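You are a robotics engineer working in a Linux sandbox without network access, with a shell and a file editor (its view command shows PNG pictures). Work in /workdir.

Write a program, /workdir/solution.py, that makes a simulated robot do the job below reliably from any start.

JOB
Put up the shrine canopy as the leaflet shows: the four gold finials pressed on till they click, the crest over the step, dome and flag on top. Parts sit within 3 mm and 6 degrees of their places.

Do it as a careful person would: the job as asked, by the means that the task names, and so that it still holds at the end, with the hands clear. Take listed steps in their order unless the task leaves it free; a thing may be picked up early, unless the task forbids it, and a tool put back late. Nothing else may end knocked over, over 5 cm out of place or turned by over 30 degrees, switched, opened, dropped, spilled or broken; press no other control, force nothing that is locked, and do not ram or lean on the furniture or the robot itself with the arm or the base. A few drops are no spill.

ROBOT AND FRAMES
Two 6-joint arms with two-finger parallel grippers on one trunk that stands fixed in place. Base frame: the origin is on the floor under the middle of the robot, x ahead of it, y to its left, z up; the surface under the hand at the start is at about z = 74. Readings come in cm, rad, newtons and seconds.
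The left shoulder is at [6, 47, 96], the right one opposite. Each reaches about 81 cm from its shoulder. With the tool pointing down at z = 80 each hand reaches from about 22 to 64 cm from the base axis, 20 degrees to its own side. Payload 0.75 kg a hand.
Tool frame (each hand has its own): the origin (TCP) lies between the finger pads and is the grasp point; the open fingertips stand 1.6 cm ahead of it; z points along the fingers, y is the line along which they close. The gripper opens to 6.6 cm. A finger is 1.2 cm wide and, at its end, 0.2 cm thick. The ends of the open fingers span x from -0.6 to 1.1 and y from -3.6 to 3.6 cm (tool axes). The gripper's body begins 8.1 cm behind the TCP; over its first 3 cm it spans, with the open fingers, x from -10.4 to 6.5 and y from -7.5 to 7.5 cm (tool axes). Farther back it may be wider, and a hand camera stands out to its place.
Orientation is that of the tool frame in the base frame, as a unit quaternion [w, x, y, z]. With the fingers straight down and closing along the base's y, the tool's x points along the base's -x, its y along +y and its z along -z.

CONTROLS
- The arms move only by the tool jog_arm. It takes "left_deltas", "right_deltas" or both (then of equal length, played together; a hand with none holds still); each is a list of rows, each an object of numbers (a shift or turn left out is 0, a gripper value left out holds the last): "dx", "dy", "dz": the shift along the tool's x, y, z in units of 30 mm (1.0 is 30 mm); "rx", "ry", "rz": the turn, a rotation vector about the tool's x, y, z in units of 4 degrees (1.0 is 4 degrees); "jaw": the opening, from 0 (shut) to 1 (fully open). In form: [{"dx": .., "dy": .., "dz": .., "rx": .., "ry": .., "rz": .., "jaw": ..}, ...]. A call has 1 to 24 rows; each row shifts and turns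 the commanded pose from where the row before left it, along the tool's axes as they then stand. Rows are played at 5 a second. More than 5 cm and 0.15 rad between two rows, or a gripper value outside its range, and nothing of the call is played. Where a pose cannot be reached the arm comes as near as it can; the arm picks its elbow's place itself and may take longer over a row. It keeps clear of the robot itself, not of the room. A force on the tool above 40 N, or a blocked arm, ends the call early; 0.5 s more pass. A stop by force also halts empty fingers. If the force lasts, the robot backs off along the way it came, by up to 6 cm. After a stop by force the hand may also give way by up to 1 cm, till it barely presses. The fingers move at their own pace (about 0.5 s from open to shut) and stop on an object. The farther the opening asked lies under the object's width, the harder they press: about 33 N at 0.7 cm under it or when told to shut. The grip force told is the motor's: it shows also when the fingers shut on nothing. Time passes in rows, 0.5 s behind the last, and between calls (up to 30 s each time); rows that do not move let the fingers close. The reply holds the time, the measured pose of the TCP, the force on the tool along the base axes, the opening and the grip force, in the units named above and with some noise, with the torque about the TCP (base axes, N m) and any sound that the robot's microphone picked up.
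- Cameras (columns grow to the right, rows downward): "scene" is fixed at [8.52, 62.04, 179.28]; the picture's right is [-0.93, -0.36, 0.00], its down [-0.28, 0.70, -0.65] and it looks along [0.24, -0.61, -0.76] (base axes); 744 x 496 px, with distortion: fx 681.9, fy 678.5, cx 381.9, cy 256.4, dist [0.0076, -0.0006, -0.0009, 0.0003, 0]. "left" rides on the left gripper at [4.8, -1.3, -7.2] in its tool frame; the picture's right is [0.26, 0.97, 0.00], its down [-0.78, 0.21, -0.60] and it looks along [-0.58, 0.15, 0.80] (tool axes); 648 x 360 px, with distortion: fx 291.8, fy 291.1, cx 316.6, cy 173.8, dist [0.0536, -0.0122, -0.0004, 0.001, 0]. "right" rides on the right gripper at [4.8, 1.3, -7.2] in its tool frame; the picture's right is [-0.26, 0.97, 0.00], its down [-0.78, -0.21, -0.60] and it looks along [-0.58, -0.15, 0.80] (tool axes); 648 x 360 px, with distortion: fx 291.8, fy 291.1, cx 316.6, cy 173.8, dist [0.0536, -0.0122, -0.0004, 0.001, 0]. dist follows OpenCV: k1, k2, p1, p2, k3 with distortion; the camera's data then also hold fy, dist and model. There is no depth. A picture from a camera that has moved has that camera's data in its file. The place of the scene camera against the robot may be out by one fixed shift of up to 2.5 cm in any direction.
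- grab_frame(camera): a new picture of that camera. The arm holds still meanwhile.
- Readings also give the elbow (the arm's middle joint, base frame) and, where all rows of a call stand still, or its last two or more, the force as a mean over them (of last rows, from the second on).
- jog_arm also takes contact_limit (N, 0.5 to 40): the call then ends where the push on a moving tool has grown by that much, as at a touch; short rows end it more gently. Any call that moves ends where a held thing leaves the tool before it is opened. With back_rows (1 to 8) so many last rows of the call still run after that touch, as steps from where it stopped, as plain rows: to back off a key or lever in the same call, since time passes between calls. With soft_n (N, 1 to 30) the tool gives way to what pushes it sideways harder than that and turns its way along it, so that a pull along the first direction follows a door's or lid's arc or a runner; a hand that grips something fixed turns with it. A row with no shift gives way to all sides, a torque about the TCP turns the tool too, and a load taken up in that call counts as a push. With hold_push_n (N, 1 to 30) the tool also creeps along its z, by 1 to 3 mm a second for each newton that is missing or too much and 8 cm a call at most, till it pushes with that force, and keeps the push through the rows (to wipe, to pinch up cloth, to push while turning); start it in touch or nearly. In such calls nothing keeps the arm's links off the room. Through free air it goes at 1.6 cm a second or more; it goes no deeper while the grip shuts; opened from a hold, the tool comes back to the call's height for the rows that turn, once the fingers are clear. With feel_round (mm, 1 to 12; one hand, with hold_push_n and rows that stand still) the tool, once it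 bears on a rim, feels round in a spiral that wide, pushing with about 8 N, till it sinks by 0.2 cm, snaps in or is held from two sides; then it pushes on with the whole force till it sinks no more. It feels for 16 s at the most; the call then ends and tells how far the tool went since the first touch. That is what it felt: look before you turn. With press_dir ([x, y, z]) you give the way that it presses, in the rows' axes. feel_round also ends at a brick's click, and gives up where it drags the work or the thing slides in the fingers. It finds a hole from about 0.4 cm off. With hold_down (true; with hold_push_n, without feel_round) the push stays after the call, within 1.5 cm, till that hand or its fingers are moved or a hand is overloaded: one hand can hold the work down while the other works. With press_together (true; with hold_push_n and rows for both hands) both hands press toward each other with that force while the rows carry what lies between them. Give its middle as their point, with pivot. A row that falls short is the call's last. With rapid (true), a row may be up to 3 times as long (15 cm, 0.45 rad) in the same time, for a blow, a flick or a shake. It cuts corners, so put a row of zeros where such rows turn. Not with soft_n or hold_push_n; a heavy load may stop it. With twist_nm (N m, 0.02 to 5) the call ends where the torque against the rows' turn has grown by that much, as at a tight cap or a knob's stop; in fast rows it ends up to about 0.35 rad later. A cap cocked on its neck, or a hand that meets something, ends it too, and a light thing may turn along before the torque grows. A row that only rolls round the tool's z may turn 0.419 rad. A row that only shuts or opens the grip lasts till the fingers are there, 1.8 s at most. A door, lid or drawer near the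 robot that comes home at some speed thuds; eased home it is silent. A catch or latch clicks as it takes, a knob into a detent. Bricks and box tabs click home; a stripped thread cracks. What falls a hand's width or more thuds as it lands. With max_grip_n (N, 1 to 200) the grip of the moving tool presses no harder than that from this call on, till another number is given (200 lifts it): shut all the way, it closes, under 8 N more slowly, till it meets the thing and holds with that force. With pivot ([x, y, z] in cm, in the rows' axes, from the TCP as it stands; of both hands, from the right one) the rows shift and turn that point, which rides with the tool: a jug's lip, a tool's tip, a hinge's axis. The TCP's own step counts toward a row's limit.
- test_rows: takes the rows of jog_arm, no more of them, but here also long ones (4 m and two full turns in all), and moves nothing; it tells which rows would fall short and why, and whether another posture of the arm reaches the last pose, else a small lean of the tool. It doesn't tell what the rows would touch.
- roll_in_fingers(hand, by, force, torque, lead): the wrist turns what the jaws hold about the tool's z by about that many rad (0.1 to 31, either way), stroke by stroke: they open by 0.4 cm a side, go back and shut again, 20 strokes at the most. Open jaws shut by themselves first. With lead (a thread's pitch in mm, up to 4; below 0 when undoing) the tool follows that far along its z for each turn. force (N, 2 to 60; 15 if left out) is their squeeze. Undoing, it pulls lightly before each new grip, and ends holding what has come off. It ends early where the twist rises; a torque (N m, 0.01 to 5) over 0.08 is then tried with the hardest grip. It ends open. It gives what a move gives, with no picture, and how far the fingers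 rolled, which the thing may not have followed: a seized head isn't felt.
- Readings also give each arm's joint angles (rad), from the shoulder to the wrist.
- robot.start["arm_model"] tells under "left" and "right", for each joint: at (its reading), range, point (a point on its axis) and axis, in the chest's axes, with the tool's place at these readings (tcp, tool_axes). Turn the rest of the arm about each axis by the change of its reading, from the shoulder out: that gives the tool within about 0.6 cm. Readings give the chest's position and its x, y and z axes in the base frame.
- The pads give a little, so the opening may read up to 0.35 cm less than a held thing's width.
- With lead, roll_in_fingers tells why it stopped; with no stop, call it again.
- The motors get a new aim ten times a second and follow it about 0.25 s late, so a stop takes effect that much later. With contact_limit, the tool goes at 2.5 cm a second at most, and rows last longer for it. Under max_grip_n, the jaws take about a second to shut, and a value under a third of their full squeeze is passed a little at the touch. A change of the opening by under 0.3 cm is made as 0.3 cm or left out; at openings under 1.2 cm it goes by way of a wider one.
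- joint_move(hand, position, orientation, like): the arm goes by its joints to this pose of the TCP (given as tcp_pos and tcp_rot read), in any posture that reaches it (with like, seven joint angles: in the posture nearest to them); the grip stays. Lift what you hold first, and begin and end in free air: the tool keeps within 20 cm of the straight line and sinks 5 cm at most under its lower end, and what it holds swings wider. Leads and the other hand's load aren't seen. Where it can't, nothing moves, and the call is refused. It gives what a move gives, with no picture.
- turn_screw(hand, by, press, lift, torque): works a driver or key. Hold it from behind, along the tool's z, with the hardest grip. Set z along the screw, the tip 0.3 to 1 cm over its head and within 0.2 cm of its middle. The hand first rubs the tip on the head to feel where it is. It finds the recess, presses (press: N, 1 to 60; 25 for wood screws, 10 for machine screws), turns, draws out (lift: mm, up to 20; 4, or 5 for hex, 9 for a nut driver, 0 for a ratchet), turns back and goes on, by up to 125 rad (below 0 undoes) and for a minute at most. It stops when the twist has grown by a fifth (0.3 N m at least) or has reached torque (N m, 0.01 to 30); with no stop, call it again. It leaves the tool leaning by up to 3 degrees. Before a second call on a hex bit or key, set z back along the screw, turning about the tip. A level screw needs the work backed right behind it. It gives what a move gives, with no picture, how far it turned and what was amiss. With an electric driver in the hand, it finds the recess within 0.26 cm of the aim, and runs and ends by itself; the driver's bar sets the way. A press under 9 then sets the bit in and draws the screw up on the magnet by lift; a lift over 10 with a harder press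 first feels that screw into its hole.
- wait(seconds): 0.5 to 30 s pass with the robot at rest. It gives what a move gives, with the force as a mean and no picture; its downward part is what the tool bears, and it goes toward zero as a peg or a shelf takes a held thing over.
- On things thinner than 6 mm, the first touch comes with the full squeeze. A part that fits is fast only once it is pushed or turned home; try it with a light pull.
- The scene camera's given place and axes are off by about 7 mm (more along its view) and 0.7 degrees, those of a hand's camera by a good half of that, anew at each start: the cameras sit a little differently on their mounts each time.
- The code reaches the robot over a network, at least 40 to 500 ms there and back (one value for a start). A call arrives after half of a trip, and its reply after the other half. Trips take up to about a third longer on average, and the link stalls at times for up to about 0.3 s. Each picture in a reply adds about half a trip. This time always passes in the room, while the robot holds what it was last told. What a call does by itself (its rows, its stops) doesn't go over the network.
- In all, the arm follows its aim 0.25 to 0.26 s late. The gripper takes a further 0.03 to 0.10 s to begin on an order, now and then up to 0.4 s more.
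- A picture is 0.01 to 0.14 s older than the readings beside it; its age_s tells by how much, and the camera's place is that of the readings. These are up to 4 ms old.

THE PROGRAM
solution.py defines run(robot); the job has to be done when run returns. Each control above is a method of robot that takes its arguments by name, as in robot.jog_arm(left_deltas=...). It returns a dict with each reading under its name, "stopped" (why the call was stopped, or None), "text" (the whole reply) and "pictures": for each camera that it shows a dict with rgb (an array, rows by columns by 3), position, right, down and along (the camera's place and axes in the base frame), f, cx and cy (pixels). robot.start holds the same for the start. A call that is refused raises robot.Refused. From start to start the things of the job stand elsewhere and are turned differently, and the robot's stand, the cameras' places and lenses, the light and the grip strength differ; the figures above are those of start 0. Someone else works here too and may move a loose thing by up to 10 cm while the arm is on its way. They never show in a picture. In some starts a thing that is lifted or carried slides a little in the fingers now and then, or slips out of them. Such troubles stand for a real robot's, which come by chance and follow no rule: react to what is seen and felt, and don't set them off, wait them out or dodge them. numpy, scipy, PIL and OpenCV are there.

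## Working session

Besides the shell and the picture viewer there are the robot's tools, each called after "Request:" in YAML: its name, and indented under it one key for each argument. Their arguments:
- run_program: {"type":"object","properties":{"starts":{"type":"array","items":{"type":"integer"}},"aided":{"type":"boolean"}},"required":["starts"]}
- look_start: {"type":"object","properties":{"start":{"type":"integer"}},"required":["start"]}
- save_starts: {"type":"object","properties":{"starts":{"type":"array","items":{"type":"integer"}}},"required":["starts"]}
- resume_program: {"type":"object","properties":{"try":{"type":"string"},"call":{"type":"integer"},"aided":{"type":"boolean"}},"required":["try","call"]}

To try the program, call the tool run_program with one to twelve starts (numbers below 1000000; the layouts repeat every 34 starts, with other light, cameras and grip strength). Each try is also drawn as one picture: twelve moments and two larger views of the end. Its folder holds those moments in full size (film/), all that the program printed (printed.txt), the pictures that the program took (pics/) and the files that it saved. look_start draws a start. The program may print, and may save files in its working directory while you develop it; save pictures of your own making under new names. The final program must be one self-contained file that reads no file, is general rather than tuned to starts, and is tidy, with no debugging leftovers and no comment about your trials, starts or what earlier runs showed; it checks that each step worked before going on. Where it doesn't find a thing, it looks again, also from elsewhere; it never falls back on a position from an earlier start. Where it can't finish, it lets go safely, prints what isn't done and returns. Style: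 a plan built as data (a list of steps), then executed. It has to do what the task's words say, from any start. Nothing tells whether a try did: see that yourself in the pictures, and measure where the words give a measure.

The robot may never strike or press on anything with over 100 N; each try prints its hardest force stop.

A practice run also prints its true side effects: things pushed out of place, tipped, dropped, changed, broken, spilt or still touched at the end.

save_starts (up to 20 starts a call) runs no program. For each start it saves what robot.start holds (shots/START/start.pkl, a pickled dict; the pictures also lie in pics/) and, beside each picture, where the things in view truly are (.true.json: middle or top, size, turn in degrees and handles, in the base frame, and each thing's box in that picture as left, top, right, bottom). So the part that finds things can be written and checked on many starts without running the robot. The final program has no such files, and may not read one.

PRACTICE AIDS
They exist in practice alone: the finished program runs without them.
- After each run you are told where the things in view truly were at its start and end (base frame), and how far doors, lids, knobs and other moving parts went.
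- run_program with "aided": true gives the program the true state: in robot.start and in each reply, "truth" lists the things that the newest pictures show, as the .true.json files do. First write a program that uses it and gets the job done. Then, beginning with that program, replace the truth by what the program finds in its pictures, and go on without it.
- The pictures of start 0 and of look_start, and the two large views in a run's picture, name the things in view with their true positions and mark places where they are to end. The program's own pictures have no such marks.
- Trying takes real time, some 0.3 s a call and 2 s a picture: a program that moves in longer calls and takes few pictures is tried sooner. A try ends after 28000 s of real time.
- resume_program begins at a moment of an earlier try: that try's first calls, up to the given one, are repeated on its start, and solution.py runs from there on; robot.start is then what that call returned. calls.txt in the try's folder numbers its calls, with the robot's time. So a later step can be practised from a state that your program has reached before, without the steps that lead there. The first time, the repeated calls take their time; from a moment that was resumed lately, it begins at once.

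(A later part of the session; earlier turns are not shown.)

```bash
cd /workdir; cat src/30_vision.py src/45_finding.py
```

```text
# ---------------------------------------------------------------- pictures

def colour_table():
    """For each RGB value (32 levels a channel), how well it fits each colour class."""
    levels = (np.indices((32, 32, 32)).reshape(3, -1).T * 8 + 4).astype(np.float32) / 255
    hue, sat, val = cv2.cvtColor(levels[None], cv2.COLOR_RGB2HSV)[0].T

    def above(value, edge, soft):
        return np.clip((value - edge) / soft + 0.5, 0, 1)

    def hues(low, high, soft=6):
        off = np.abs((hue - (low + high) / 2 + 180) % 360 - 180)
        return above(-off, (low - high) / 2, soft)

    table = np.ones((11, len(hue)), np.float32)
    table[RED] = hues(-22, 13) * above(sat, 0.16, 0.1) * above(val, 0.33, 0.15)
    table[ORANGE] = hues(12, 36) * above(sat, 0.5, 0.15) * above(val, 0.45, 0.15)
    table[YELLOW] = hues(33, 68) * above(sat, 0.3, 0.15) * above(val, 0.25, 0.1)
    table[GREEN] = hues(80, 170, 15) * above(sat, 0.14, 0.1) * above(val, 0.1, 0.06)
    table[BLUE] = hues(200, 255, 15) * above(sat, 0.25, 0.15) * above(val, 0.14, 0.08)
    table[WOOD] = hues(13, 38) * above(sat, 0.2, 0.1) * above(-sat, -0.66, 0.1) * above(val, 0.2, 0.1)
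    table[WHITE] = above(-sat, -0.24, 0.12) * above(val, 0.36, 0.1)
    table[DARK] = above(-val, -0.62, 0.2)
    table[ROBOT] = above(-val, -0.33, 0.1) * above(-sat * val, -0.09, 0.05)
    table[GLARE] = above(val, 0.86, 0.1) * above(-sat, -0.45, 0.2)
    return table


COLOUR_TABLE = colour_table()


def colour_code(rgb):
    level = np.minimum(rgb, 255).astype(np.int32) >> 3
    return level[..., 0] << 10 | level[..., 1] << 5 | level[..., 2]


class Lens:
    """Projection of a hand camera, and its given place in the tool frame."""

    def __init__(self, picture, tool):
        self.focal = np.array([picture["f"], picture.get("fy", picture["f"])])
        self.centre = np.array([picture["cx"], picture["cy"]])
        self.dist = np.array(picture.get("dist", np.zeros(5)), float)
        self.size = np.array(picture["rgb"].shape[1::-1])
        self.mount = inv(tool) @ camera_pose(picture)

    def project(self, points):
        flat = np.clip(points[..., :2] / np.maximum(points[..., 2:], 1e-3), -1.6, 1.6)
        x, y = flat[..., 0], flat[..., 1]
        r2, (k1, k2, p1, p2) = x * x + y * y, self.dist[:4]
        gain = 1 + k1 * r2 + k2 * r2 * r2 + 2 * p1 * y + 2 * p2 * x
        return np.stack([x * gain + p2 * r2, y * gain + p1 * r2], -1) * self.focal + self.centre

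    def rays(self, pixels):
        """Directions, scaled to a depth of 1."""
        rays = np.c_[(pixels - self.centre) / self.focal, np.ones(len(pixels))]
        for _ in range(4):
            rays[:, :2] += (pixels - self.project(rays)) / self.focal
        return rays

    def inside(self, pixels, border=4):
        return ((pixels > border) & (pixels < self.size - 1 - border)).all(-1)


def camera_pose(picture):
    left, _, right = np.linalg.svd(np.array([picture["right"], picture["down"], picture["along"]], float).T)
    pose = shift(picture["position"])
    pose[:3, :3] = left @ right
    return pose


class View:
    """A picture, with its colour cast taken out by the grey that it shows."""

    def __init__(self, hand, lens, rgb):
        self.hand, self.lens = hand, lens
        some = rgb[::4, ::4].reshape(-1, 3).astype(np.float32)
        top, low = some.max(1), some.min(1)
        grey = some[(top - low < 0.24 * top) & (low > 80) & (top < 235)]
        gain = np.ones(3, np.float32)
        if len(grey) > 300:
            gain = np.median(grey.mean(1, keepdims=True) / grey, axis=0)
        self.image = rgb.astype(np.float32) * gain
        half = cv2.resize(self.image, None, fx=0.5, fy=0.5, interpolation=cv2.INTER_AREA)
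        self.colours = COLOUR_TABLE.T[colour_code(half)]
        self.colours[..., WHITE] *= half.max(2) / 255
        self.colours[..., DARK] = 1 - half.max(2) / 255
        self.colours[..., ROBOT] = 0
        self.blurred = cache(lambda blur: cv2.GaussianBlur(self.colours, (0, 0), blur / 2))

    def sample(self, pixels):
        return cv2.remap(self.image, pixels.astype(np.float32), None, cv2.INTER_LINEAR,
                         borderMode=cv2.BORDER_REPLICATE)

    def search(self, pixels, normals, sides, moves, count):
        """Seek the draw of unit normals, each moving the edge points, that suits their colours best."""
        _, sizes, ways = np.linalg.svd(moves.reshape(2 * len(moves), -1), full_matrices=False)
        sizes, ways = sizes[:8] / np.sqrt(len(moves)) + 1e-6, ways[:8]
        moves, best, reach = moves @ ways.T, np.zeros(len(ways)), sizes[0]
        while True:
            blur = 7.0 if reach > 16 else 3.5 if reach > 5 else 1.8
            draws = best + np.vstack([0 * best, RNG.normal(size=(count, len(best))) * np.minimum(1, reach / sizes)])
            places, score = pixels + np.tensordot(draws, moves, (1, 2)), 0
            for sign in (-1, 1):
                cells = np.clip(places + sign * blur * normals, 0, self.lens.size - 1).astype(np.int32) // 2
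                at = (cells[..., 1] * self.colours.shape[1] + cells[..., 0]) * len(COLOUR_TABLE)
                score += sign * (self.blurred(blur).take(at + sides[:, 1]) - self.blurred(blur).take(at + sides[:, 0])).mean(1)
            pick = (score - 0.003 * (draws ** 2).sum(1)).argmax()
            best, reach = draws[pick], reach / 2
            if reach < 1.5:
                return best @ ways, score[pick]

    def find_edges(self, pixels, normals, sides, reach):
        """Offsets along the normals to edges between the expected colours; NaN if none."""
        steps = np.arange(-2 * int(reach.max() + 4), 2 * int(reach.max() + 4) + 1) / 2
        line = pixels[:, None] + steps[:, None] * normals[:, None]
        along = normals[:, None, ::-1] * (0.8, -0.8)
        profile = (self.sample(line - along) + self.sample(line) + self.sample(line + along)) / 3
        codes, offsets = colour_code(profile), steps[4:-4]
        contrast = norm(profile[:, 6:-2] - profile[:, 2:-6], axis=2)
        fit = np.ones(contrast.shape, np.float32)
        for colour, here, there in ((sides[:, :1], codes[:, :-8], codes[:, 8:]),
                                    (sides[:, 1:], codes[:, 8:], codes[:, :-8])):
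            fit *= np.maximum(COLOUR_TABLE[np.where(colour == ROBOT, ANY, colour), here],
                              0.35 * COLOUR_TABLE[GLARE, here] * (colour != DARK))
            fit *= 1 - np.isin(colour, (RED, YELLOW, GREEN, BLUE)) * 0.8 * COLOUR_TABLE[colour, there]
            fit *= 1 - np.isin(colour, (ANY, WHITE)) * COLOUR_TABLE[ROBOT, here]
        nearness = np.exp(-0.5 * (offsets / reach[:, None]) ** 2) * (np.abs(offsets) <= reach[:, None])
        best, rows = (contrast * fit * nearness).argmax(1), np.arange(len(pixels))
        window = profile[rows[:, None], best[:, None] + np.arange(9)]
        step = window[:, -1] - window[:, 0]
        share = ((window - window[:, :1]) * step[:, None]).sum(2) / ((step * step).sum(1, keepdims=True) + 1e-6)
        fine = 1.75 - 0.5 * share[:, 1:-1].sum(1)
        good = (contrast[rows, best] > 10) & (fit[rows, best] > 0.15) & (np.abs(fine) < 1.0)
        return np.where(good, offsets[best] + fine, np.nan)


class Scene:
    """Placed shapes, pooled for ray casts from the origin or, as hulls, for distance tests."""

    def __init__(self, placed, hulls=False):
        planes, balls = [], []
        for shape, pose in placed:
            own = shape.hulls if hulls else shape.planes
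            normals = own[..., :3] @ pose[:3, :3].T
            planes.append(np.dstack([normals, own[..., 3] + normals @ pose[:3, 3]]))
            balls.append(np.c_[apply(pose, shape.balls[:, :3]), shape.balls[:, 3]])
        self.planes, self.balls = np.vstack(planes).astype(np.float32), np.vstack(balls).astype(np.float32)
        self.colours = np.concatenate([shape.colours for shape, _ in placed])
        self.solid = np.concatenate([shape.solid for shape, _ in placed])
        self.owners = np.concatenate([np.full(len(shape.colours), k) for k, (shape, _) in enumerate(placed)])

    def cast(self, rays):
        """For each ray: its multiple at the first hit, the colour there and whose it is."""
        rays = rays.astype(np.float32)
        gap = (self.balls[:, :3] ** 2).sum(1) - self.balls[:, 3] ** 2
        ray, piece = np.nonzero(unit(rays) @ self.balls[:, :3].T >= np.where(gap > 0, np.sqrt(np.abs(gap)), -1e3))
        planes = self.planes[piece]
        slope = np.einsum("pfk,pk->pf", planes[..., :3], rays[ray]) + 1e-12
        cross = planes[..., 3] / slope
        enter, leave = np.where(slope < 0, cross, -np.inf).max(1), np.where(slope > 0, cross, np.inf).min(1)
        hits = np.nonzero((enter < leave) & (enter > 0))[0]
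        hits = hits[np.argsort(-enter[hits])]
        depth, colour, owner = np.full(len(rays), np.inf), np.zeros(len(rays), int), np.full(len(rays), -1)
        depth[ray[hits]], colour[ray[hits]] = enter[hits], self.colours[piece[hits]]
        owner[ray[hits]] = self.owners[piece[hits]]
        return depth, colour, owner

    def room(self, balls, limit=3.0):
        """Least distance from each set of balls (..., n, 4) to the shapes, up to a limit."""
        flat = balls.reshape(-1, 4).astype(np.float32)
        out = np.full(len(flat), limit, np.float32)
        low, high = flat[:, :3].min(0), flat[:, :3].max(0)
        apart = norm(self.balls[:, :3] - np.clip(self.balls[:, :3], low, high), axis=1)
        for owner in np.unique(self.owners[self.solid & (apart < self.balls[:, 3] + flat[:, 3].max() + limit)]):
            mine = np.nonzero(self.solid & (self.owners == owner))[0]
            middle = self.balls[mine, :3].mean(0)
            extent = (norm(self.balls[mine, :3] - middle, axis=1) + self.balls[mine, 3]).max()
            near = np.nonzero(norm(flat[:, :3] - middle, axis=1) < extent + flat[:, 3] + limit)[0]
            some = flat[near]
            for k in mine:
                close = np.nonzero(((some[:, :3] - self.balls[k, :3]) ** 2).sum(1)
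                                   < (some[:, 3] + self.balls[k, 3] + limit) ** 2)[0]
                beyond = self.planes[k, :, :3] @ some[close, :3].T - self.planes[k, :, 3:]
                out[near[close]] = np.minimum(out[near[close]], beyond.max(0, initial=-np.inf) - some[close, 3])
        return out.reshape(balls.shape[:-1]).min(-1)


@dataclass
class Edges:
    """Edge points that a picture should show, in the frames of their things."""
    owners: np.ndarray
    points: np.ndarray
    tangents: np.ndarray
    sides: np.ndarray

    def drawn(self, lens, placed):
        """Their pixels, their normals there, and how a twist of its thing moves each."""
        poses = np.array([pose for _, pose in placed])[self.owners]
        rot = poses[:, :3, :3]
        points = np.einsum("nij,nj->ni", rot, self.points) + poses[:, :3, 3]
        normals = edge_normals(lens, points, np.einsum("nij,nj->ni", rot, self.tangents))
        pixels = lens.project(points)
        slope = np.stack([lens.project(points + 0.01 * rot[:, :, k]) - pixels for k in range(3)], 2) / 0.01
        return pixels, normals, np.dstack([slope, np.cross(self.points[:, None], slope)])


def edge_normals(lens, points, tangents):
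    along = unit(lens.project(points + 0.01 * tangents) - lens.project(points))
    return along[:, ::-1] * (1, -1)


def visible_edges(lens, placed, tracked):
    """Edges of the first `tracked` shapes, which are placed in the camera's frame."""
    found = []
    for k, (shape, pose) in enumerate(placed[:tracked]):
        planes = shape.planes.reshape(-1, 4)
        front = (planes[:, :3] @ inv(pose)[:3, 3] > planes[:, 3])[shape.faces]
        keep = np.where(shape.smooth, front[:, 0] != front[:, 1], front.any(1))
        points, tangents = shape.points[keep], shape.tangents[keep]
        found.append(np.c_[np.full(len(points), k), points, tangents, apply(pose, points), tangents @ pose[:3, :3].T])
    found = np.vstack(found)
    found = found[(found[:, 9] > 2) & lens.inside(lens.project(found[:, 7:10]))]
    scene = Scene(placed)
    found = found[(1 - scene.cast(found[:, 7:10])[0]) * found[:, 9] < 0.06]
    cells = (lens.project(found[:, 7:10]) // 3).astype(int) @ (1, 1000)
    found = found[np.unique(cells, return_index=True)[1]]
    normals = edge_normals(lens, found[:, 7:10], found[:, 10:13]) / lens.focal
    rays = (found[:, 7:10] / found[:, 9:10])[:, None] + np.c_[normals, np.zeros(len(found))][:, None] * np.array(
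        [-2.4, -0.6, 0.6, 2.4])[:, None]
    depth, colour, owner = (a.reshape(-1, 4) for a in scene.cast(rays.reshape(-1, 3)))
    own = owner == found[:, :1]
    keep = (colour[:, 0] == colour[:, 1]) & (colour[:, 2] == colour[:, 3]) & (own[:, 0] == own[:, 1]) & (own[:, 2] == own[:, 3])
    keep &= (colour[:, 1] != colour[:, 2]) & (own & (colour != ANY)).any(1)
    keep &= ~(~own & (depth < found[:, 9:10] - 1.0)).any(1)
    return Edges(found[keep, 0].astype(int), found[keep, 1:4], found[keep, 4:7], colour[keep, 1:3])


# ---------------------------------------------------------------- finding things

# The colour by which a thing is first spotted, and the tilts (degrees) at which it can rest.
KEY_COLOUR = {"parts tray": WOOD, "roof tray": WOOD, "plinth": RED, "roof": RED, "screen": BLUE, "railing": WHITE,
              "crest": YELLOW, "pillar": GREEN, "finial": YELLOW, "dome": YELLOW, "flag": ORANGE}
TILTS = {"screen": (90, -90), "railing": (90, 0), "crest": (90, -90, 0), "pillar": (90, 0), "finial": (90, 0),
         "dome": (0, 123), "flag": (96, -96, 0)}


def resting_poses(name):
    """Ways to rest on a surface, with the key colour over the origin; and the height of that colour."""
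    shape = SHAPES[name]
    for tilt in TILTS.get(name, (0,)):
        pose = turn(0, tilt * DEG)
        middle = apply(pose, shape.balls[shape.colours == KEY_COLOUR[name], :3])
        middle = middle[middle[:, 2] > middle[:, 2].mean() - 0.5].mean(0)
        lowest = apply(pose, shape.corners)[:, 2].min()
        step = 360 if name in TURNED and tilt == 0 else 20
        yield turn(2, np.arange(0, 360, step) * DEG) @ shift(-middle[0], -middle[1], -lowest) @ pose, middle[2] - lowest


def seeds(world, view, thing, height):
    """Places on the table or a board with much of the thing's key colour that nothing else explains."""
    key, camera = KEY_COLOUR[thing.name], world.camera(view.hand)
    fit = np.maximum(view.colours[..., key], view.colours[..., YELLOW] * (key == ORANGE))
    cells = np.argwhere(fit > 0.5)
    cells = cells[RNG.permutation(len(cells))[:6000]]
    rays = view.lens.rays(2.0 * cells[:, ::-1] + 0.5)
    things = [t for t in world.things if not t.lost]
    depth, colour, owner = Scene(world.in_camera(view.hand, things)).cast(rays)
    rays = rays @ camera[:3, :3].T
    on_board = np.isin(owner, [k for k, t in enumerate(things) if t.name in BOARDS + ("roof",)])
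    unexplained = (view.colours[cells[:, 0], cells[:, 1], colour] < 0.5) | (colour == WOOD) & (fit[tuple(cells.T)] > 0.9) & (key != WOOD)
    free = (owner < 0) | on_board & unexplained
    floor = np.where(on_board, camera[2, 3] + np.where(on_board, depth, 0) * rays[:, 2], TABLE)
    depth = (floor + height - camera[2, 3]) / np.minimum(rays[:, 2], -1e-3)
    points = np.c_[camera[:2, 3] + depth[:, None] * rays[:, :2], floor]
    low, high = (15, 80) if world.blind() else world.trays_x() + np.array([-28, 25])
    points = points[free & (depth < 75) & (points[:, 0] > low) & (points[:, 0] < high) & (np.abs(points[:, 1]) < 90)][:700]
    apart = norm(points[:, None] - points, axis=2) / (0.8 * thing.shape.radius)
    left = np.ones(len(points), bool)
    for _ in range(4):
        if left.sum() < 5:
            return
        near = left & (apart[(np.exp(-apart ** 2) @ left * left).argmax()] < 1)
        left &= ~near
        yield np.r_[points[near, :2].mean(0), np.median(points[near, 2])]


def locate(world, view, thing):
    """Try to find a lost thing, with all that stands on it, in a picture that is already fitted."""
    family, back = world.family(thing), inv(world.camera(view.hand))
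    members = [(t.shape, inv(thing.pose) @ world.pose(t)) for t in family]
    others = world.in_camera(view.hand, world.things)
    board, guesses = thing.name in BOARDS, []
    sigma = spread(0.25 * thing.shape.radius, 0.02 if board else 0.4, 0.05 if board else 5, 8)
    for poses, height in resting_poses(thing.name):
        for seed, rest in product(seeds(world, view, thing, height), poses):
            pose = shift(seed) @ rest
            placed = [(shape, back @ pose @ own) for shape, own in members]
            edges = visible_edges(view.lens, placed + others, len(placed))
            if len(edges.owners) >= 20:
                pixels, normals, moves = edges.drawn(view.lens, placed)
                about = adjoint(inv(pose) @ shift(seed + (0, 0, height))) * sigma
                moves = moves @ np.array([adjoint(inv(own)) @ about for _, own in members])[edges.owners]
                some = slice(None, None, 1 + len(pixels) // 120)
                draw, score = view.search(pixels[some], normals[some], edges.sides[some], moves[some], 120)
                guesses.append((score * len(pixels) ** 0.5, pose @ from_twist(about @ draw)))
    before, best, most = world.snapshot(), None, 0
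    for _, pose in sorted(guesses, key=lambda guess: -guess[0])[:4]:
        world.put(thing, pose, None, sigma + spread(1.0 * board, 0, 0, 0))
        seen = world.fit(view, world.snapshot(), [t for t in world.things if t not in family])
        matched, expected = world.tally(seen, thing)
        worth = matched - 1.2 * (expected - matched)
        if worth > max(most, 50 if board else 12):
            best, most = world.snapshot(), worth
        world.restore(before)
    if best:
        world.restore(best)
    return most
```

```bash
cd /workdir; cat src/40_world.py src/50_room.py
```

```text
# ---------------------------------------------------------------- the model of the table

def spread(xy, z, lean, yaw):
    """Standard deviations of a pose; the two angles are in degrees."""
    return np.array([xy, xy, z, lean * DEG, lean * DEG, yaw * DEG])


JOINT_SPREAD = np.array([1.0, 1.0, 1.2, 2.0, 2.5, 2.5]) * DEG
MOUNT_SPREAD = spread(0.35, 0.35, 0.35, 0.35)
WOBBLE_SPREAD = spread(0.07, 0.07, 0.12, 0.12)
MODEL_SPREAD = spread(0.012, 0.015, 0.1, 0.1)
SEATED = spread(0.04, 0.03, 0.5, 0.6)
PUSHED = spread(1.5, 0.01, 0.01, 6)
SLID = np.array([0.5, 0.05, 0.6, 2 * DEG, 9 * DEG, 2 * DEG])
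NOWHERE = shift(0, 0, -1000)


@dataclass(eq=False)
class Thing:
    """A body in the model. Its pose is relative to its parent: a thing, a hand or None."""
    name: str
    pose: np.ndarray
    parent: object
    index: int
    seen: tuple = (0, 0)
    done: bool = False

    @property
    def shape(self):
        return SHAPES[self.name]

    @property
    def state(self):
        return slice(self.index, self.index + 6)

    @property
    def root(self):
        return self.parent.root if isinstance(self.parent, Thing) else self

    @property
    def lost(self):
        return self.root.pose[2, 3] < -500


class World:
    """Kalman filter over the arms' errors and the poses of all things.

    An arm's errors are its joint offsets, its camera's mount, and a small wobble of the
    tool that holds only near the posture in which it was measured.
    """

    def __init__(self, start):
        self.joints, self.gap = {}, {}
        self.read(start)
        self.lens = {h: Lens(start["pictures"][h], forward(h, self.joints[h])) for h in HANDS}
        self.errors = {h: np.zeros((3, 6)) for h in HANDS}
        self.measured_at = dict(self.joints)
        self.cov = np.diag(np.tile(np.r_[JOINT_SPREAD, MOUNT_SPREAD, WOBBLE_SPREAD], 2) ** 2)
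        self.things = []
        for name, parts in KIT.items():
            holder = self.add(name, NOWHERE, None)
            for part, x, y in parts:
                self.add(part, shift(x, y, TRAY_TOP), holder)

    def read(self, reply):
        """Take over a reply's readings; the tool's pose is read finer than the joints."""
        for hand in HANDS:
            joints = np.delete(reply[f"{hand}_joint angles"], 2)
            tool = shift(reply[f"{hand}_tcp_pos"])
            tool[:3, :3] = Rotation.from_quat(np.roll(reply[f"{hand}_tcp_rot"], -1)).as_matrix()
            self.joints[hand] = self.refine(hand, joints, tool)
            self.gap[hand] = reply[f"{hand}_finger_gap"]

    @staticmethod
    def refine(hand, joints, tool):
        weight = 1 / spread(0.012, 0.012, 0.04, 0.04)
        matrix = np.vstack([jacobian(hand, joints) * weight[:, None], np.eye(6) / 0.0006])
        miss = to_twist(inv(forward(hand, joints)) @ tool) * weight
        return joints + np.linalg.lstsq(matrix, np.r_[miss, np.zeros(6)], rcond=None)[0]

    # -- poses

    def wobble_kept(self, hand):
        return np.exp(-norm(self.joints[hand] - self.measured_at[hand]) / 0.5)

    def tool(self, hand):
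        offsets, _, wobble = self.errors[hand]
        return forward(hand, self.joints[hand] + offsets) @ from_twist(wobble * self.wobble_kept(hand))

    def mount(self, hand):
        return self.lens[hand].mount @ from_twist(self.errors[hand][1])

    def camera(self, hand):
        return self.tool(hand) @ self.mount(hand)

    def pose(self, frame):
        if isinstance(frame, Thing):
            return self.pose(frame.parent) @ frame.pose
        return np.eye(4) if frame is None else self.tool(frame)

    def motion(self, frame):
        """Twist of a thing or tool, in the base frame, for each number of the state."""
        if isinstance(frame, Thing):
            matrix = self.motion(frame.parent)
            matrix[:, frame.state] = adjoint(self.pose(frame))
            return matrix
        matrix = np.zeros((6, len(self.cov)))
        if frame is not None:
            at, outer = 18 * HANDS.index(frame), adjoint(self.tool(frame))
            matrix[:, at:at + 6] = outer @ jacobian(frame, self.joints[frame] + self.errors[frame][0])
            matrix[:, at + 12:at + 18] = outer
        return matrix

    def doubt(self, thing, other, point=(0, 0, 0)):
        """Standard deviations, in the thing's axes, of one of its points against another frame."""
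        matrix = adjoint(inv(self.pose(thing) @ shift(point))) @ (self.motion(thing) - self.motion(other))
        return np.sqrt(np.diag(matrix @ self.cov @ matrix.T))

    def named(self, name):
        return next(thing for thing in self.things if thing.name == name)

    def trays_x(self):
        return np.mean([self.named(name).pose[0, 3] for name in BOARDS[:2]])

    def blind(self):
        return any(self.named(name).lost for name in BOARDS)

    def family(self, frame):
        """A thing, or what a hand holds, with all that stands on it."""
        members = [frame] if isinstance(frame, Thing) else []
        return members + [m for thing in self.things if thing.parent == frame for m in self.family(thing)]

    def robot_shapes(self, hand):
        tool, half = self.tool(hand), self.gap[hand] / 2
        return [(FINGERS[0], tool @ shift(0, half, 0)), (FINGERS[1], tool @ shift(0, -half, 0)), (PALM, tool),
                (ARM, links(hand, self.joints[hand] + self.errors[hand][0])[3])]

    def placed(self, things):
        return [(thing.shape, self.pose(thing)) for thing in things if not thing.lost]

    # -- changes

    def add(self, name, pose, parent):
        thing = Thing(name, pose, parent, len(self.cov))
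        self.cov = np.pad(self.cov, (0, 6))
        self.things.append(thing)
        self.put(thing, pose, parent, SEATED)
        return thing

    def lose(self, thing):
        self.put(thing, NOWHERE, None, SEATED)

    def put(self, thing, pose, parent, sigma):
        """Give the thing a new pose, and forget the old one."""
        thing.pose, thing.parent = pose, parent
        self.cov[thing.state] = self.cov[:, thing.state] = 0
        self.loosen(thing, sigma)

    def loosen(self, thing, sigma):
        """The thing may have moved by so much in its parent's axes; in a hand, about the TCP."""
        matrix = adjoint(inv(thing.pose) @ shift(thing.pose[:3, 3] * (thing.parent not in HANDS)))
        self.cov[thing.state, thing.state] += matrix @ np.diag(sigma ** 2) @ matrix.T

    def settle_wobble(self):
        for k, hand in enumerate(HANDS):
            kept, part = self.wobble_kept(hand), slice(18 * k + 12, 18 * k + 18)
            self.errors[hand][2] *= kept
            self.cov[part] *= kept
            self.cov[:, part] *= kept
            self.cov[part, part] += np.diag((1.01 - kept ** 2) * WOBBLE_SPREAD ** 2)
            self.measured_at[hand] = self.joints[hand]

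    def snapshot(self):
        return {h: e.copy() for h, e in self.errors.items()}, {t: t.pose for t in self.things}, self.cov.copy()

    def restore(self, snapshot, change=None):
        errors, poses, cov = snapshot
        self.cov = cov.copy()
        change = np.zeros(len(cov)) if change is None else change
        for k, hand in enumerate(HANDS):
            self.errors[hand] = errors[hand] + change[18 * k:18 * k + 18].reshape(3, 6)
        for thing, pose in poses.items():
            thing.pose = pose @ from_twist(change[thing.state])

    # -- measuring

    def in_camera(self, hand, things):
        """The things, and after them the robot, as shapes in the camera's frame."""
        back = inv(self.camera(hand))
        placed = self.placed(things) + self.robot_shapes(hand)[:2] + self.robot_shapes(OTHER[hand])
        return [(shape, back @ pose) for shape, pose in placed]

    def in_sight(self, hand):
        """The things that a camera may see, and how each moves against it with the state."""
        camera, at = self.camera(hand), 18 * HANDS.index(hand)
        middles = [apply(inv(camera) @ self.pose(t), [t.shape.middle])[0] for t in self.things]
        things = [t for t, m in zip(self.things, middles)
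                  if not t.lost and (m[2] * np.array([1.2, 0.7]) + 1.6 * t.shape.radius > np.abs(m[:2])).all()]
        eye = self.motion(hand)
        eye[:, at + 6:at + 12] = adjoint(camera)
        return things, [adjoint(inv(self.pose(t))) @ (self.motion(t) - eye) for t in things]

    def update(self, view):
        """Fit the model to a fresh picture. What has moved on the table or in a hand is sought nearby."""
        self.settle_wobble()
        prior = self.snapshot()
        seen = self.fit_most(view)
        for thing in self.things:
            matched, expected = self.tally(seen, thing)
            if not isinstance(thing.parent, Thing) and expected >= 12 and matched < 0.65 * expected:
                fitted = self.snapshot()
                self.restore(prior)
                self.loosen(thing, SLID if thing.parent else PUSHED)
                loose, again = self.snapshot(), self.fit_most(view)
                better, of = self.tally(again, thing)
                if better > max(matched + 0.2 * expected, 0.6 * of, 14):
                    prior, seen = loose, again
                else:
                    self.restore(fitted)
        for thing in self.things:
            thing.seen = seen.get(thing, (0, 0))

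    def tally(self, seen, thing):
        return np.sum([seen.get(member, (0, 0)) for member in self.family(thing)], 0)

    def fit_most(self, view):
        """Fit, leaving out what doesn't match; returns (edge points matched, expected) for each thing."""
        prior, left_out = self.snapshot(), {}
        for _ in range(3):
            self.restore(prior)
            seen = self.fit(view, prior, left_out)
            wrong = {t: n for t, n in seen.items() if n[1] >= 8 and n[0] < 0.3 * n[1]}
            if not wrong:
                break
            left_out.update(wrong)
        return {**seen, **left_out}

    def align(self, view, things, maps, left_out):
        """A first change of the state, by colours alone, where edges may be far from their places."""
        placed = self.in_camera(view.hand, things)
        edges = visible_edges(view.lens, placed, len(things))
        pixels, normals, moves = edges.drawn(view.lens, placed)
        values, vectors = np.linalg.eigh(self.cov)
        root = vectors * np.sqrt(np.abs(values))
        moves = moves @ (np.array(maps) @ root)[edges.owners]
        counted = np.array([thing not in left_out for thing in things])[edges.owners]
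        unsure = np.nonzero(counted & (norm(moves, axis=(1, 2)) > 3))[0]
        if len(unsure) < 10:
            return np.zeros(len(root))
        some = unsure[::1 + len(unsure) // 250]
        return root @ view.search(pixels[some], normals[some], edges.sides[some], moves[some], 700)[0]

    def fit(self, view, prior, left_out):
        """Iterated Kalman update from the edges in a picture."""
        lens, cov = view.lens, prior[2]
        things, maps = self.in_sight(view.hand)
        if not things:
            return {}
        change, seen, drawn, limit = self.align(view, things, maps, left_out), {}, None, 9.0
        self.restore(prior, change)
        while True:
            placed = self.in_camera(view.hand, things)
            where = lens.project(apply(np.array([pose for _, pose in placed]), [(0, 0, 0), (0, 0, 5), (4, 0, 0)]))
            if drawn is None or np.abs(where - drawn)[:len(things)].max() > 2.5:
                edges, drawn = visible_edges(lens, placed, len(things)), where
            if not len(edges.owners):
                return seen
            pixels, normals, moves = edges.drawn(lens, placed)
            rows = np.einsum("ni,nij->nj", normals, moves)
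            doubts = np.array([m @ cov @ m.T for m in maps])[edges.owners]
            reach = np.minimum(2 + 2.5 * np.sqrt(np.abs(np.einsum("ni,nij,nj->n", rows, doubts, rows))), limit)
            offsets = view.find_edges(pixels, normals, edges.sides, reach)
            found, offsets = np.isfinite(offsets), np.nan_to_num(offsets)
            groups = [(k, np.nonzero(edges.owners == k)[0]) for k, t in enumerate(things) if t not in left_out]
            misses, before = offsets.copy(), change
            for scale in (2.0, 4.0, 5.0):
                weights = found / (np.maximum(0.5, reach / scale) ** 2 + misses ** 2)
                info, pull = np.zeros_like(cov), np.zeros(len(cov))
                for k, mine in groups:
                    own = rows[mine].T * weights[mine] @ rows[mine]
                    soften = maps[k].T @ inv(np.eye(6) + own * MODEL_SPREAD ** 2)
                    info += soften @ own @ maps[k]
                    pull += soften @ (rows[mine].T @ (weights * offsets)[mine] + own @ maps[k] @ before)
                after = np.linalg.solve(np.eye(len(cov)) + cov @ info, cov)
                change = after @ pull
                steps = np.array([m @ (change - before) for m in maps])
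                misses = offsets - (rows * steps[edges.owners]).sum(1)
            self.restore(prior, change)
            self.cov = (after + after.T) / 2
            seen = {things[k]: (int((found & (np.abs(misses) < 1.2))[mine].sum()), len(mine)) for k, mine in groups}
            if limit <= 2.5:
                return seen
            limit = max(2.5, 0.62 * reach.max())

    def foresee(self, hand, joints, thing, other, point):
        """The doubt that would be left after a picture from another posture."""
        kept, now, measured_at = self.snapshot(), self.joints[hand], dict(self.measured_at)
        self.joints[hand] = joints - self.errors[hand][0]
        self.settle_wobble()
        things, maps = self.in_sight(hand)
        if thing in things:
            placed, info = self.in_camera(hand, things), np.zeros_like(self.cov)
            edges = visible_edges(self.lens[hand], placed, len(things))
            rows = np.einsum("ni,nij->nj", *edges.drawn(self.lens[hand], placed)[1:])
            for k, matrix in enumerate(maps):
                own = rows[edges.owners == k].T @ rows[edges.owners == k]
                info += matrix.T @ inv(np.eye(6) + own * MODEL_SPREAD ** 2) @ own @ matrix
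            self.cov = np.linalg.solve(np.eye(len(info)) + self.cov @ info, self.cov)
        doubt = self.doubt(thing, other, point)
        self.joints[hand], self.measured_at = now, measured_at
        self.restore(kept)
        return doubt


# ---------------------------------------------------------------- free room and paths

def fill(piece, radius, across, deep, layers):
    """Balls along the faces of a four-sided piece, in layers given as shares of its height."""
    balls = []
    for share in layers:
        low, _, high, _ = piece.lower + share * (piece.upper - piece.lower)
        size = min(radius, 0.55 * (high - low)[:2].min() + 0.05)
        inset = np.minimum(0.85 * size, (high - low) / 2)
        balls += [[*(low + inset + (high - low - 2 * inset) * (x, y, 0)), size]
                  for x, y in product(np.linspace(0, 1, across), np.linspace(0, 1, deep))]
    return np.array(balls)


FINGER_BALLS = np.vstack([fill(FINGER[0], 1.4, 3, 1, (0.03, 0.14, 0.27, 0.44, 0.65, 0.9)), fill(FINGER[1], 1.4, 3, 1, (0.45,))])
PALM_BALLS = np.vstack([fill(piece, *grid) for piece, grid in zip(PALM.pieces, (
    (0.7, 4, 7, (0.24, 0.76)), (1.5, 3, 2, (0.25, 0.75)), (2.5, 2, 2, (0.1, 0.35, 0.6, 0.85)), (1.4, 2, 2, (0.5,))))])
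ARM_BALLS = np.array([(0, 0, -z, 3.4) for z in range(2, 32, 5)], float)


def carried(balls, pose):
    centres = apply(pose, balls[:, :3])
    return np.concatenate([centres, np.broadcast_to(balls[:, 3:], centres.shape[:-1] + (1,))], -1)


def hand_balls(gap):
    finger = FINGER_BALLS + (0, gap / 2, 0, 0)
    return np.vstack([finger, finger * (1, -1, 1, 1), PALM_BALLS])


def shape_balls(shape):
    cells = np.round(shape.points / max(1.0, shape.radius / 6)).astype(int)
    points = shape.points[np.unique(cells, axis=0, return_index=True)[1]]
    return np.c_[points, np.full(len(points), 0.3)]


def solve(hand, tools, near=None):
    """Joint angles for tool poses, and how awkward they are (infinite if out of reach)."""
    options, costs = [], []
    for flip in (False, True):
        joints, reach = inverse(hand, tools, flip)
        spare = np.minimum(joints - JOINT_LOW, JOINT_HIGH - joints).min(-1)
        cost = (0.25 * joints[..., 3] ** 2 + 6 * np.maximum(0, 0.5 - np.abs(joints[..., 4])) + 0.05 * joints[..., 5] ** 2
                + 0.05 * np.maximum(0, 7 - reach) ** 2 + 5 * np.maximum(0, 0.25 - spare))
        if near is not None:
            cost = np.abs(joints - near).sum(-1)
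        options.append(joints)
        costs.append(np.where((reach > (0.9 if near is None else 0.2)) & (spare > (0.07 if near is None else 0)), cost, np.inf))
    return np.where((costs[0] <= costs[1])[..., None], *options), np.minimum(*costs)


class Room:
    """The free room for one arm, with what it holds, among the table and some shapes."""

    def __init__(self, hand, placed, gap, load=()):
        self.hand, self.scene = hand, Scene(placed, hulls=True)
        self.balls = np.vstack([hand_balls(gap)] + [carried(shape_balls(shape), pose) for shape, pose in load])

    def at(self, joints, limit=2.5):
        frames = links(self.hand, joints)
        balls = np.concatenate([carried(self.balls, frames[-1]), carried(ARM_BALLS, frames[3])], -2)
        return np.minimum(self.scene.room(balls, limit), (balls[..., 2] - balls[..., 3]).min(-1) - TABLE + 0.25)

    def passes(self, start, goal, margin, ends):
        """Whether the joint-linear move keeps a margin; it may be less close to tight ends."""
        count = int(np.abs(goal - start) @ (45, 45, 35, 15, 22, 10) / 1.6) + 2
        joints = start + np.linspace(0, 1, count)[:, None] * (goal - start)
        need = np.full(count, margin)
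        for end, room in ends:
            need = np.minimum(need, room - 0.15 + 0.15 * np.abs(joints - end) @ (15, 15, 12, 5, 7, 3))
        return all((self.at(joints[part]) >= need[part]).all() for part in (slice(2, None, 5), slice(None)) if len(joints[part]))

    def path(self, start, goal):
        """Postures, up to the goal, between which joint-linear moves are free."""
        ends = list(zip((start, goal), self.at(np.array([start, goal]))))
        lifts = shift([(0, 0, 5), (0, 0, 10), (0, 0, 16)])
        nearby = []
        for end in (start, goal):
            tool = forward(self.hand, end)
            inward = shift(unit(SHOULDER[self.hand] - tool[:3, 3]) * (7, 7, 0))
            tools = np.concatenate([lifts @ tool, lifts @ inward @ tool, lifts @ tool @ shift(0, 0, -7)])
            joints, apart = solve(self.hand, tools, end)
            nearby.append(joints[apart < 2.5])
        share = RNG.uniform(0, 1, (40, 1))
        middle = start + share * (goal - start) + RNG.normal((0, -0.4, -0.1, 0, 0, 0), (0.3, 0.3, 0.3, 0.3, 0.4, 0.5), (40, 6))
        vias = np.clip(np.vstack(nearby + [middle]), JOINT_LOW + 0.05, JOINT_HIGH - 0.05)
        nodes = np.vstack([start, goal, vias[self.at(vias) > 1.2]])
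        for margin in (1.8, 0.8):
            lengths = np.abs(nodes[:, None] - nodes) @ (3, 3, 2, 1, 1, 0.5) + 0.5
            free = set()
            for _ in range(150):
                distance, before = dijkstra(np.where(np.isfinite(lengths), lengths, 0), indices=1, return_predecessors=True)
                if np.isinf(distance[0]):
                    break
                route = [0]
                while route[-1] != 1:
                    route.append(before[route[-1]])
                for a, b in zip(route, route[1:]):
                    if (a, b) not in free and not self.passes(nodes[a], nodes[b], margin, ends):
                        lengths[a, b] = lengths[b, a] = np.inf
                        break
                    free.add((a, b))
                else:
                    return nodes[route[1:]]
        raise NoWay(f"no free way for the {self.hand} arm")
```

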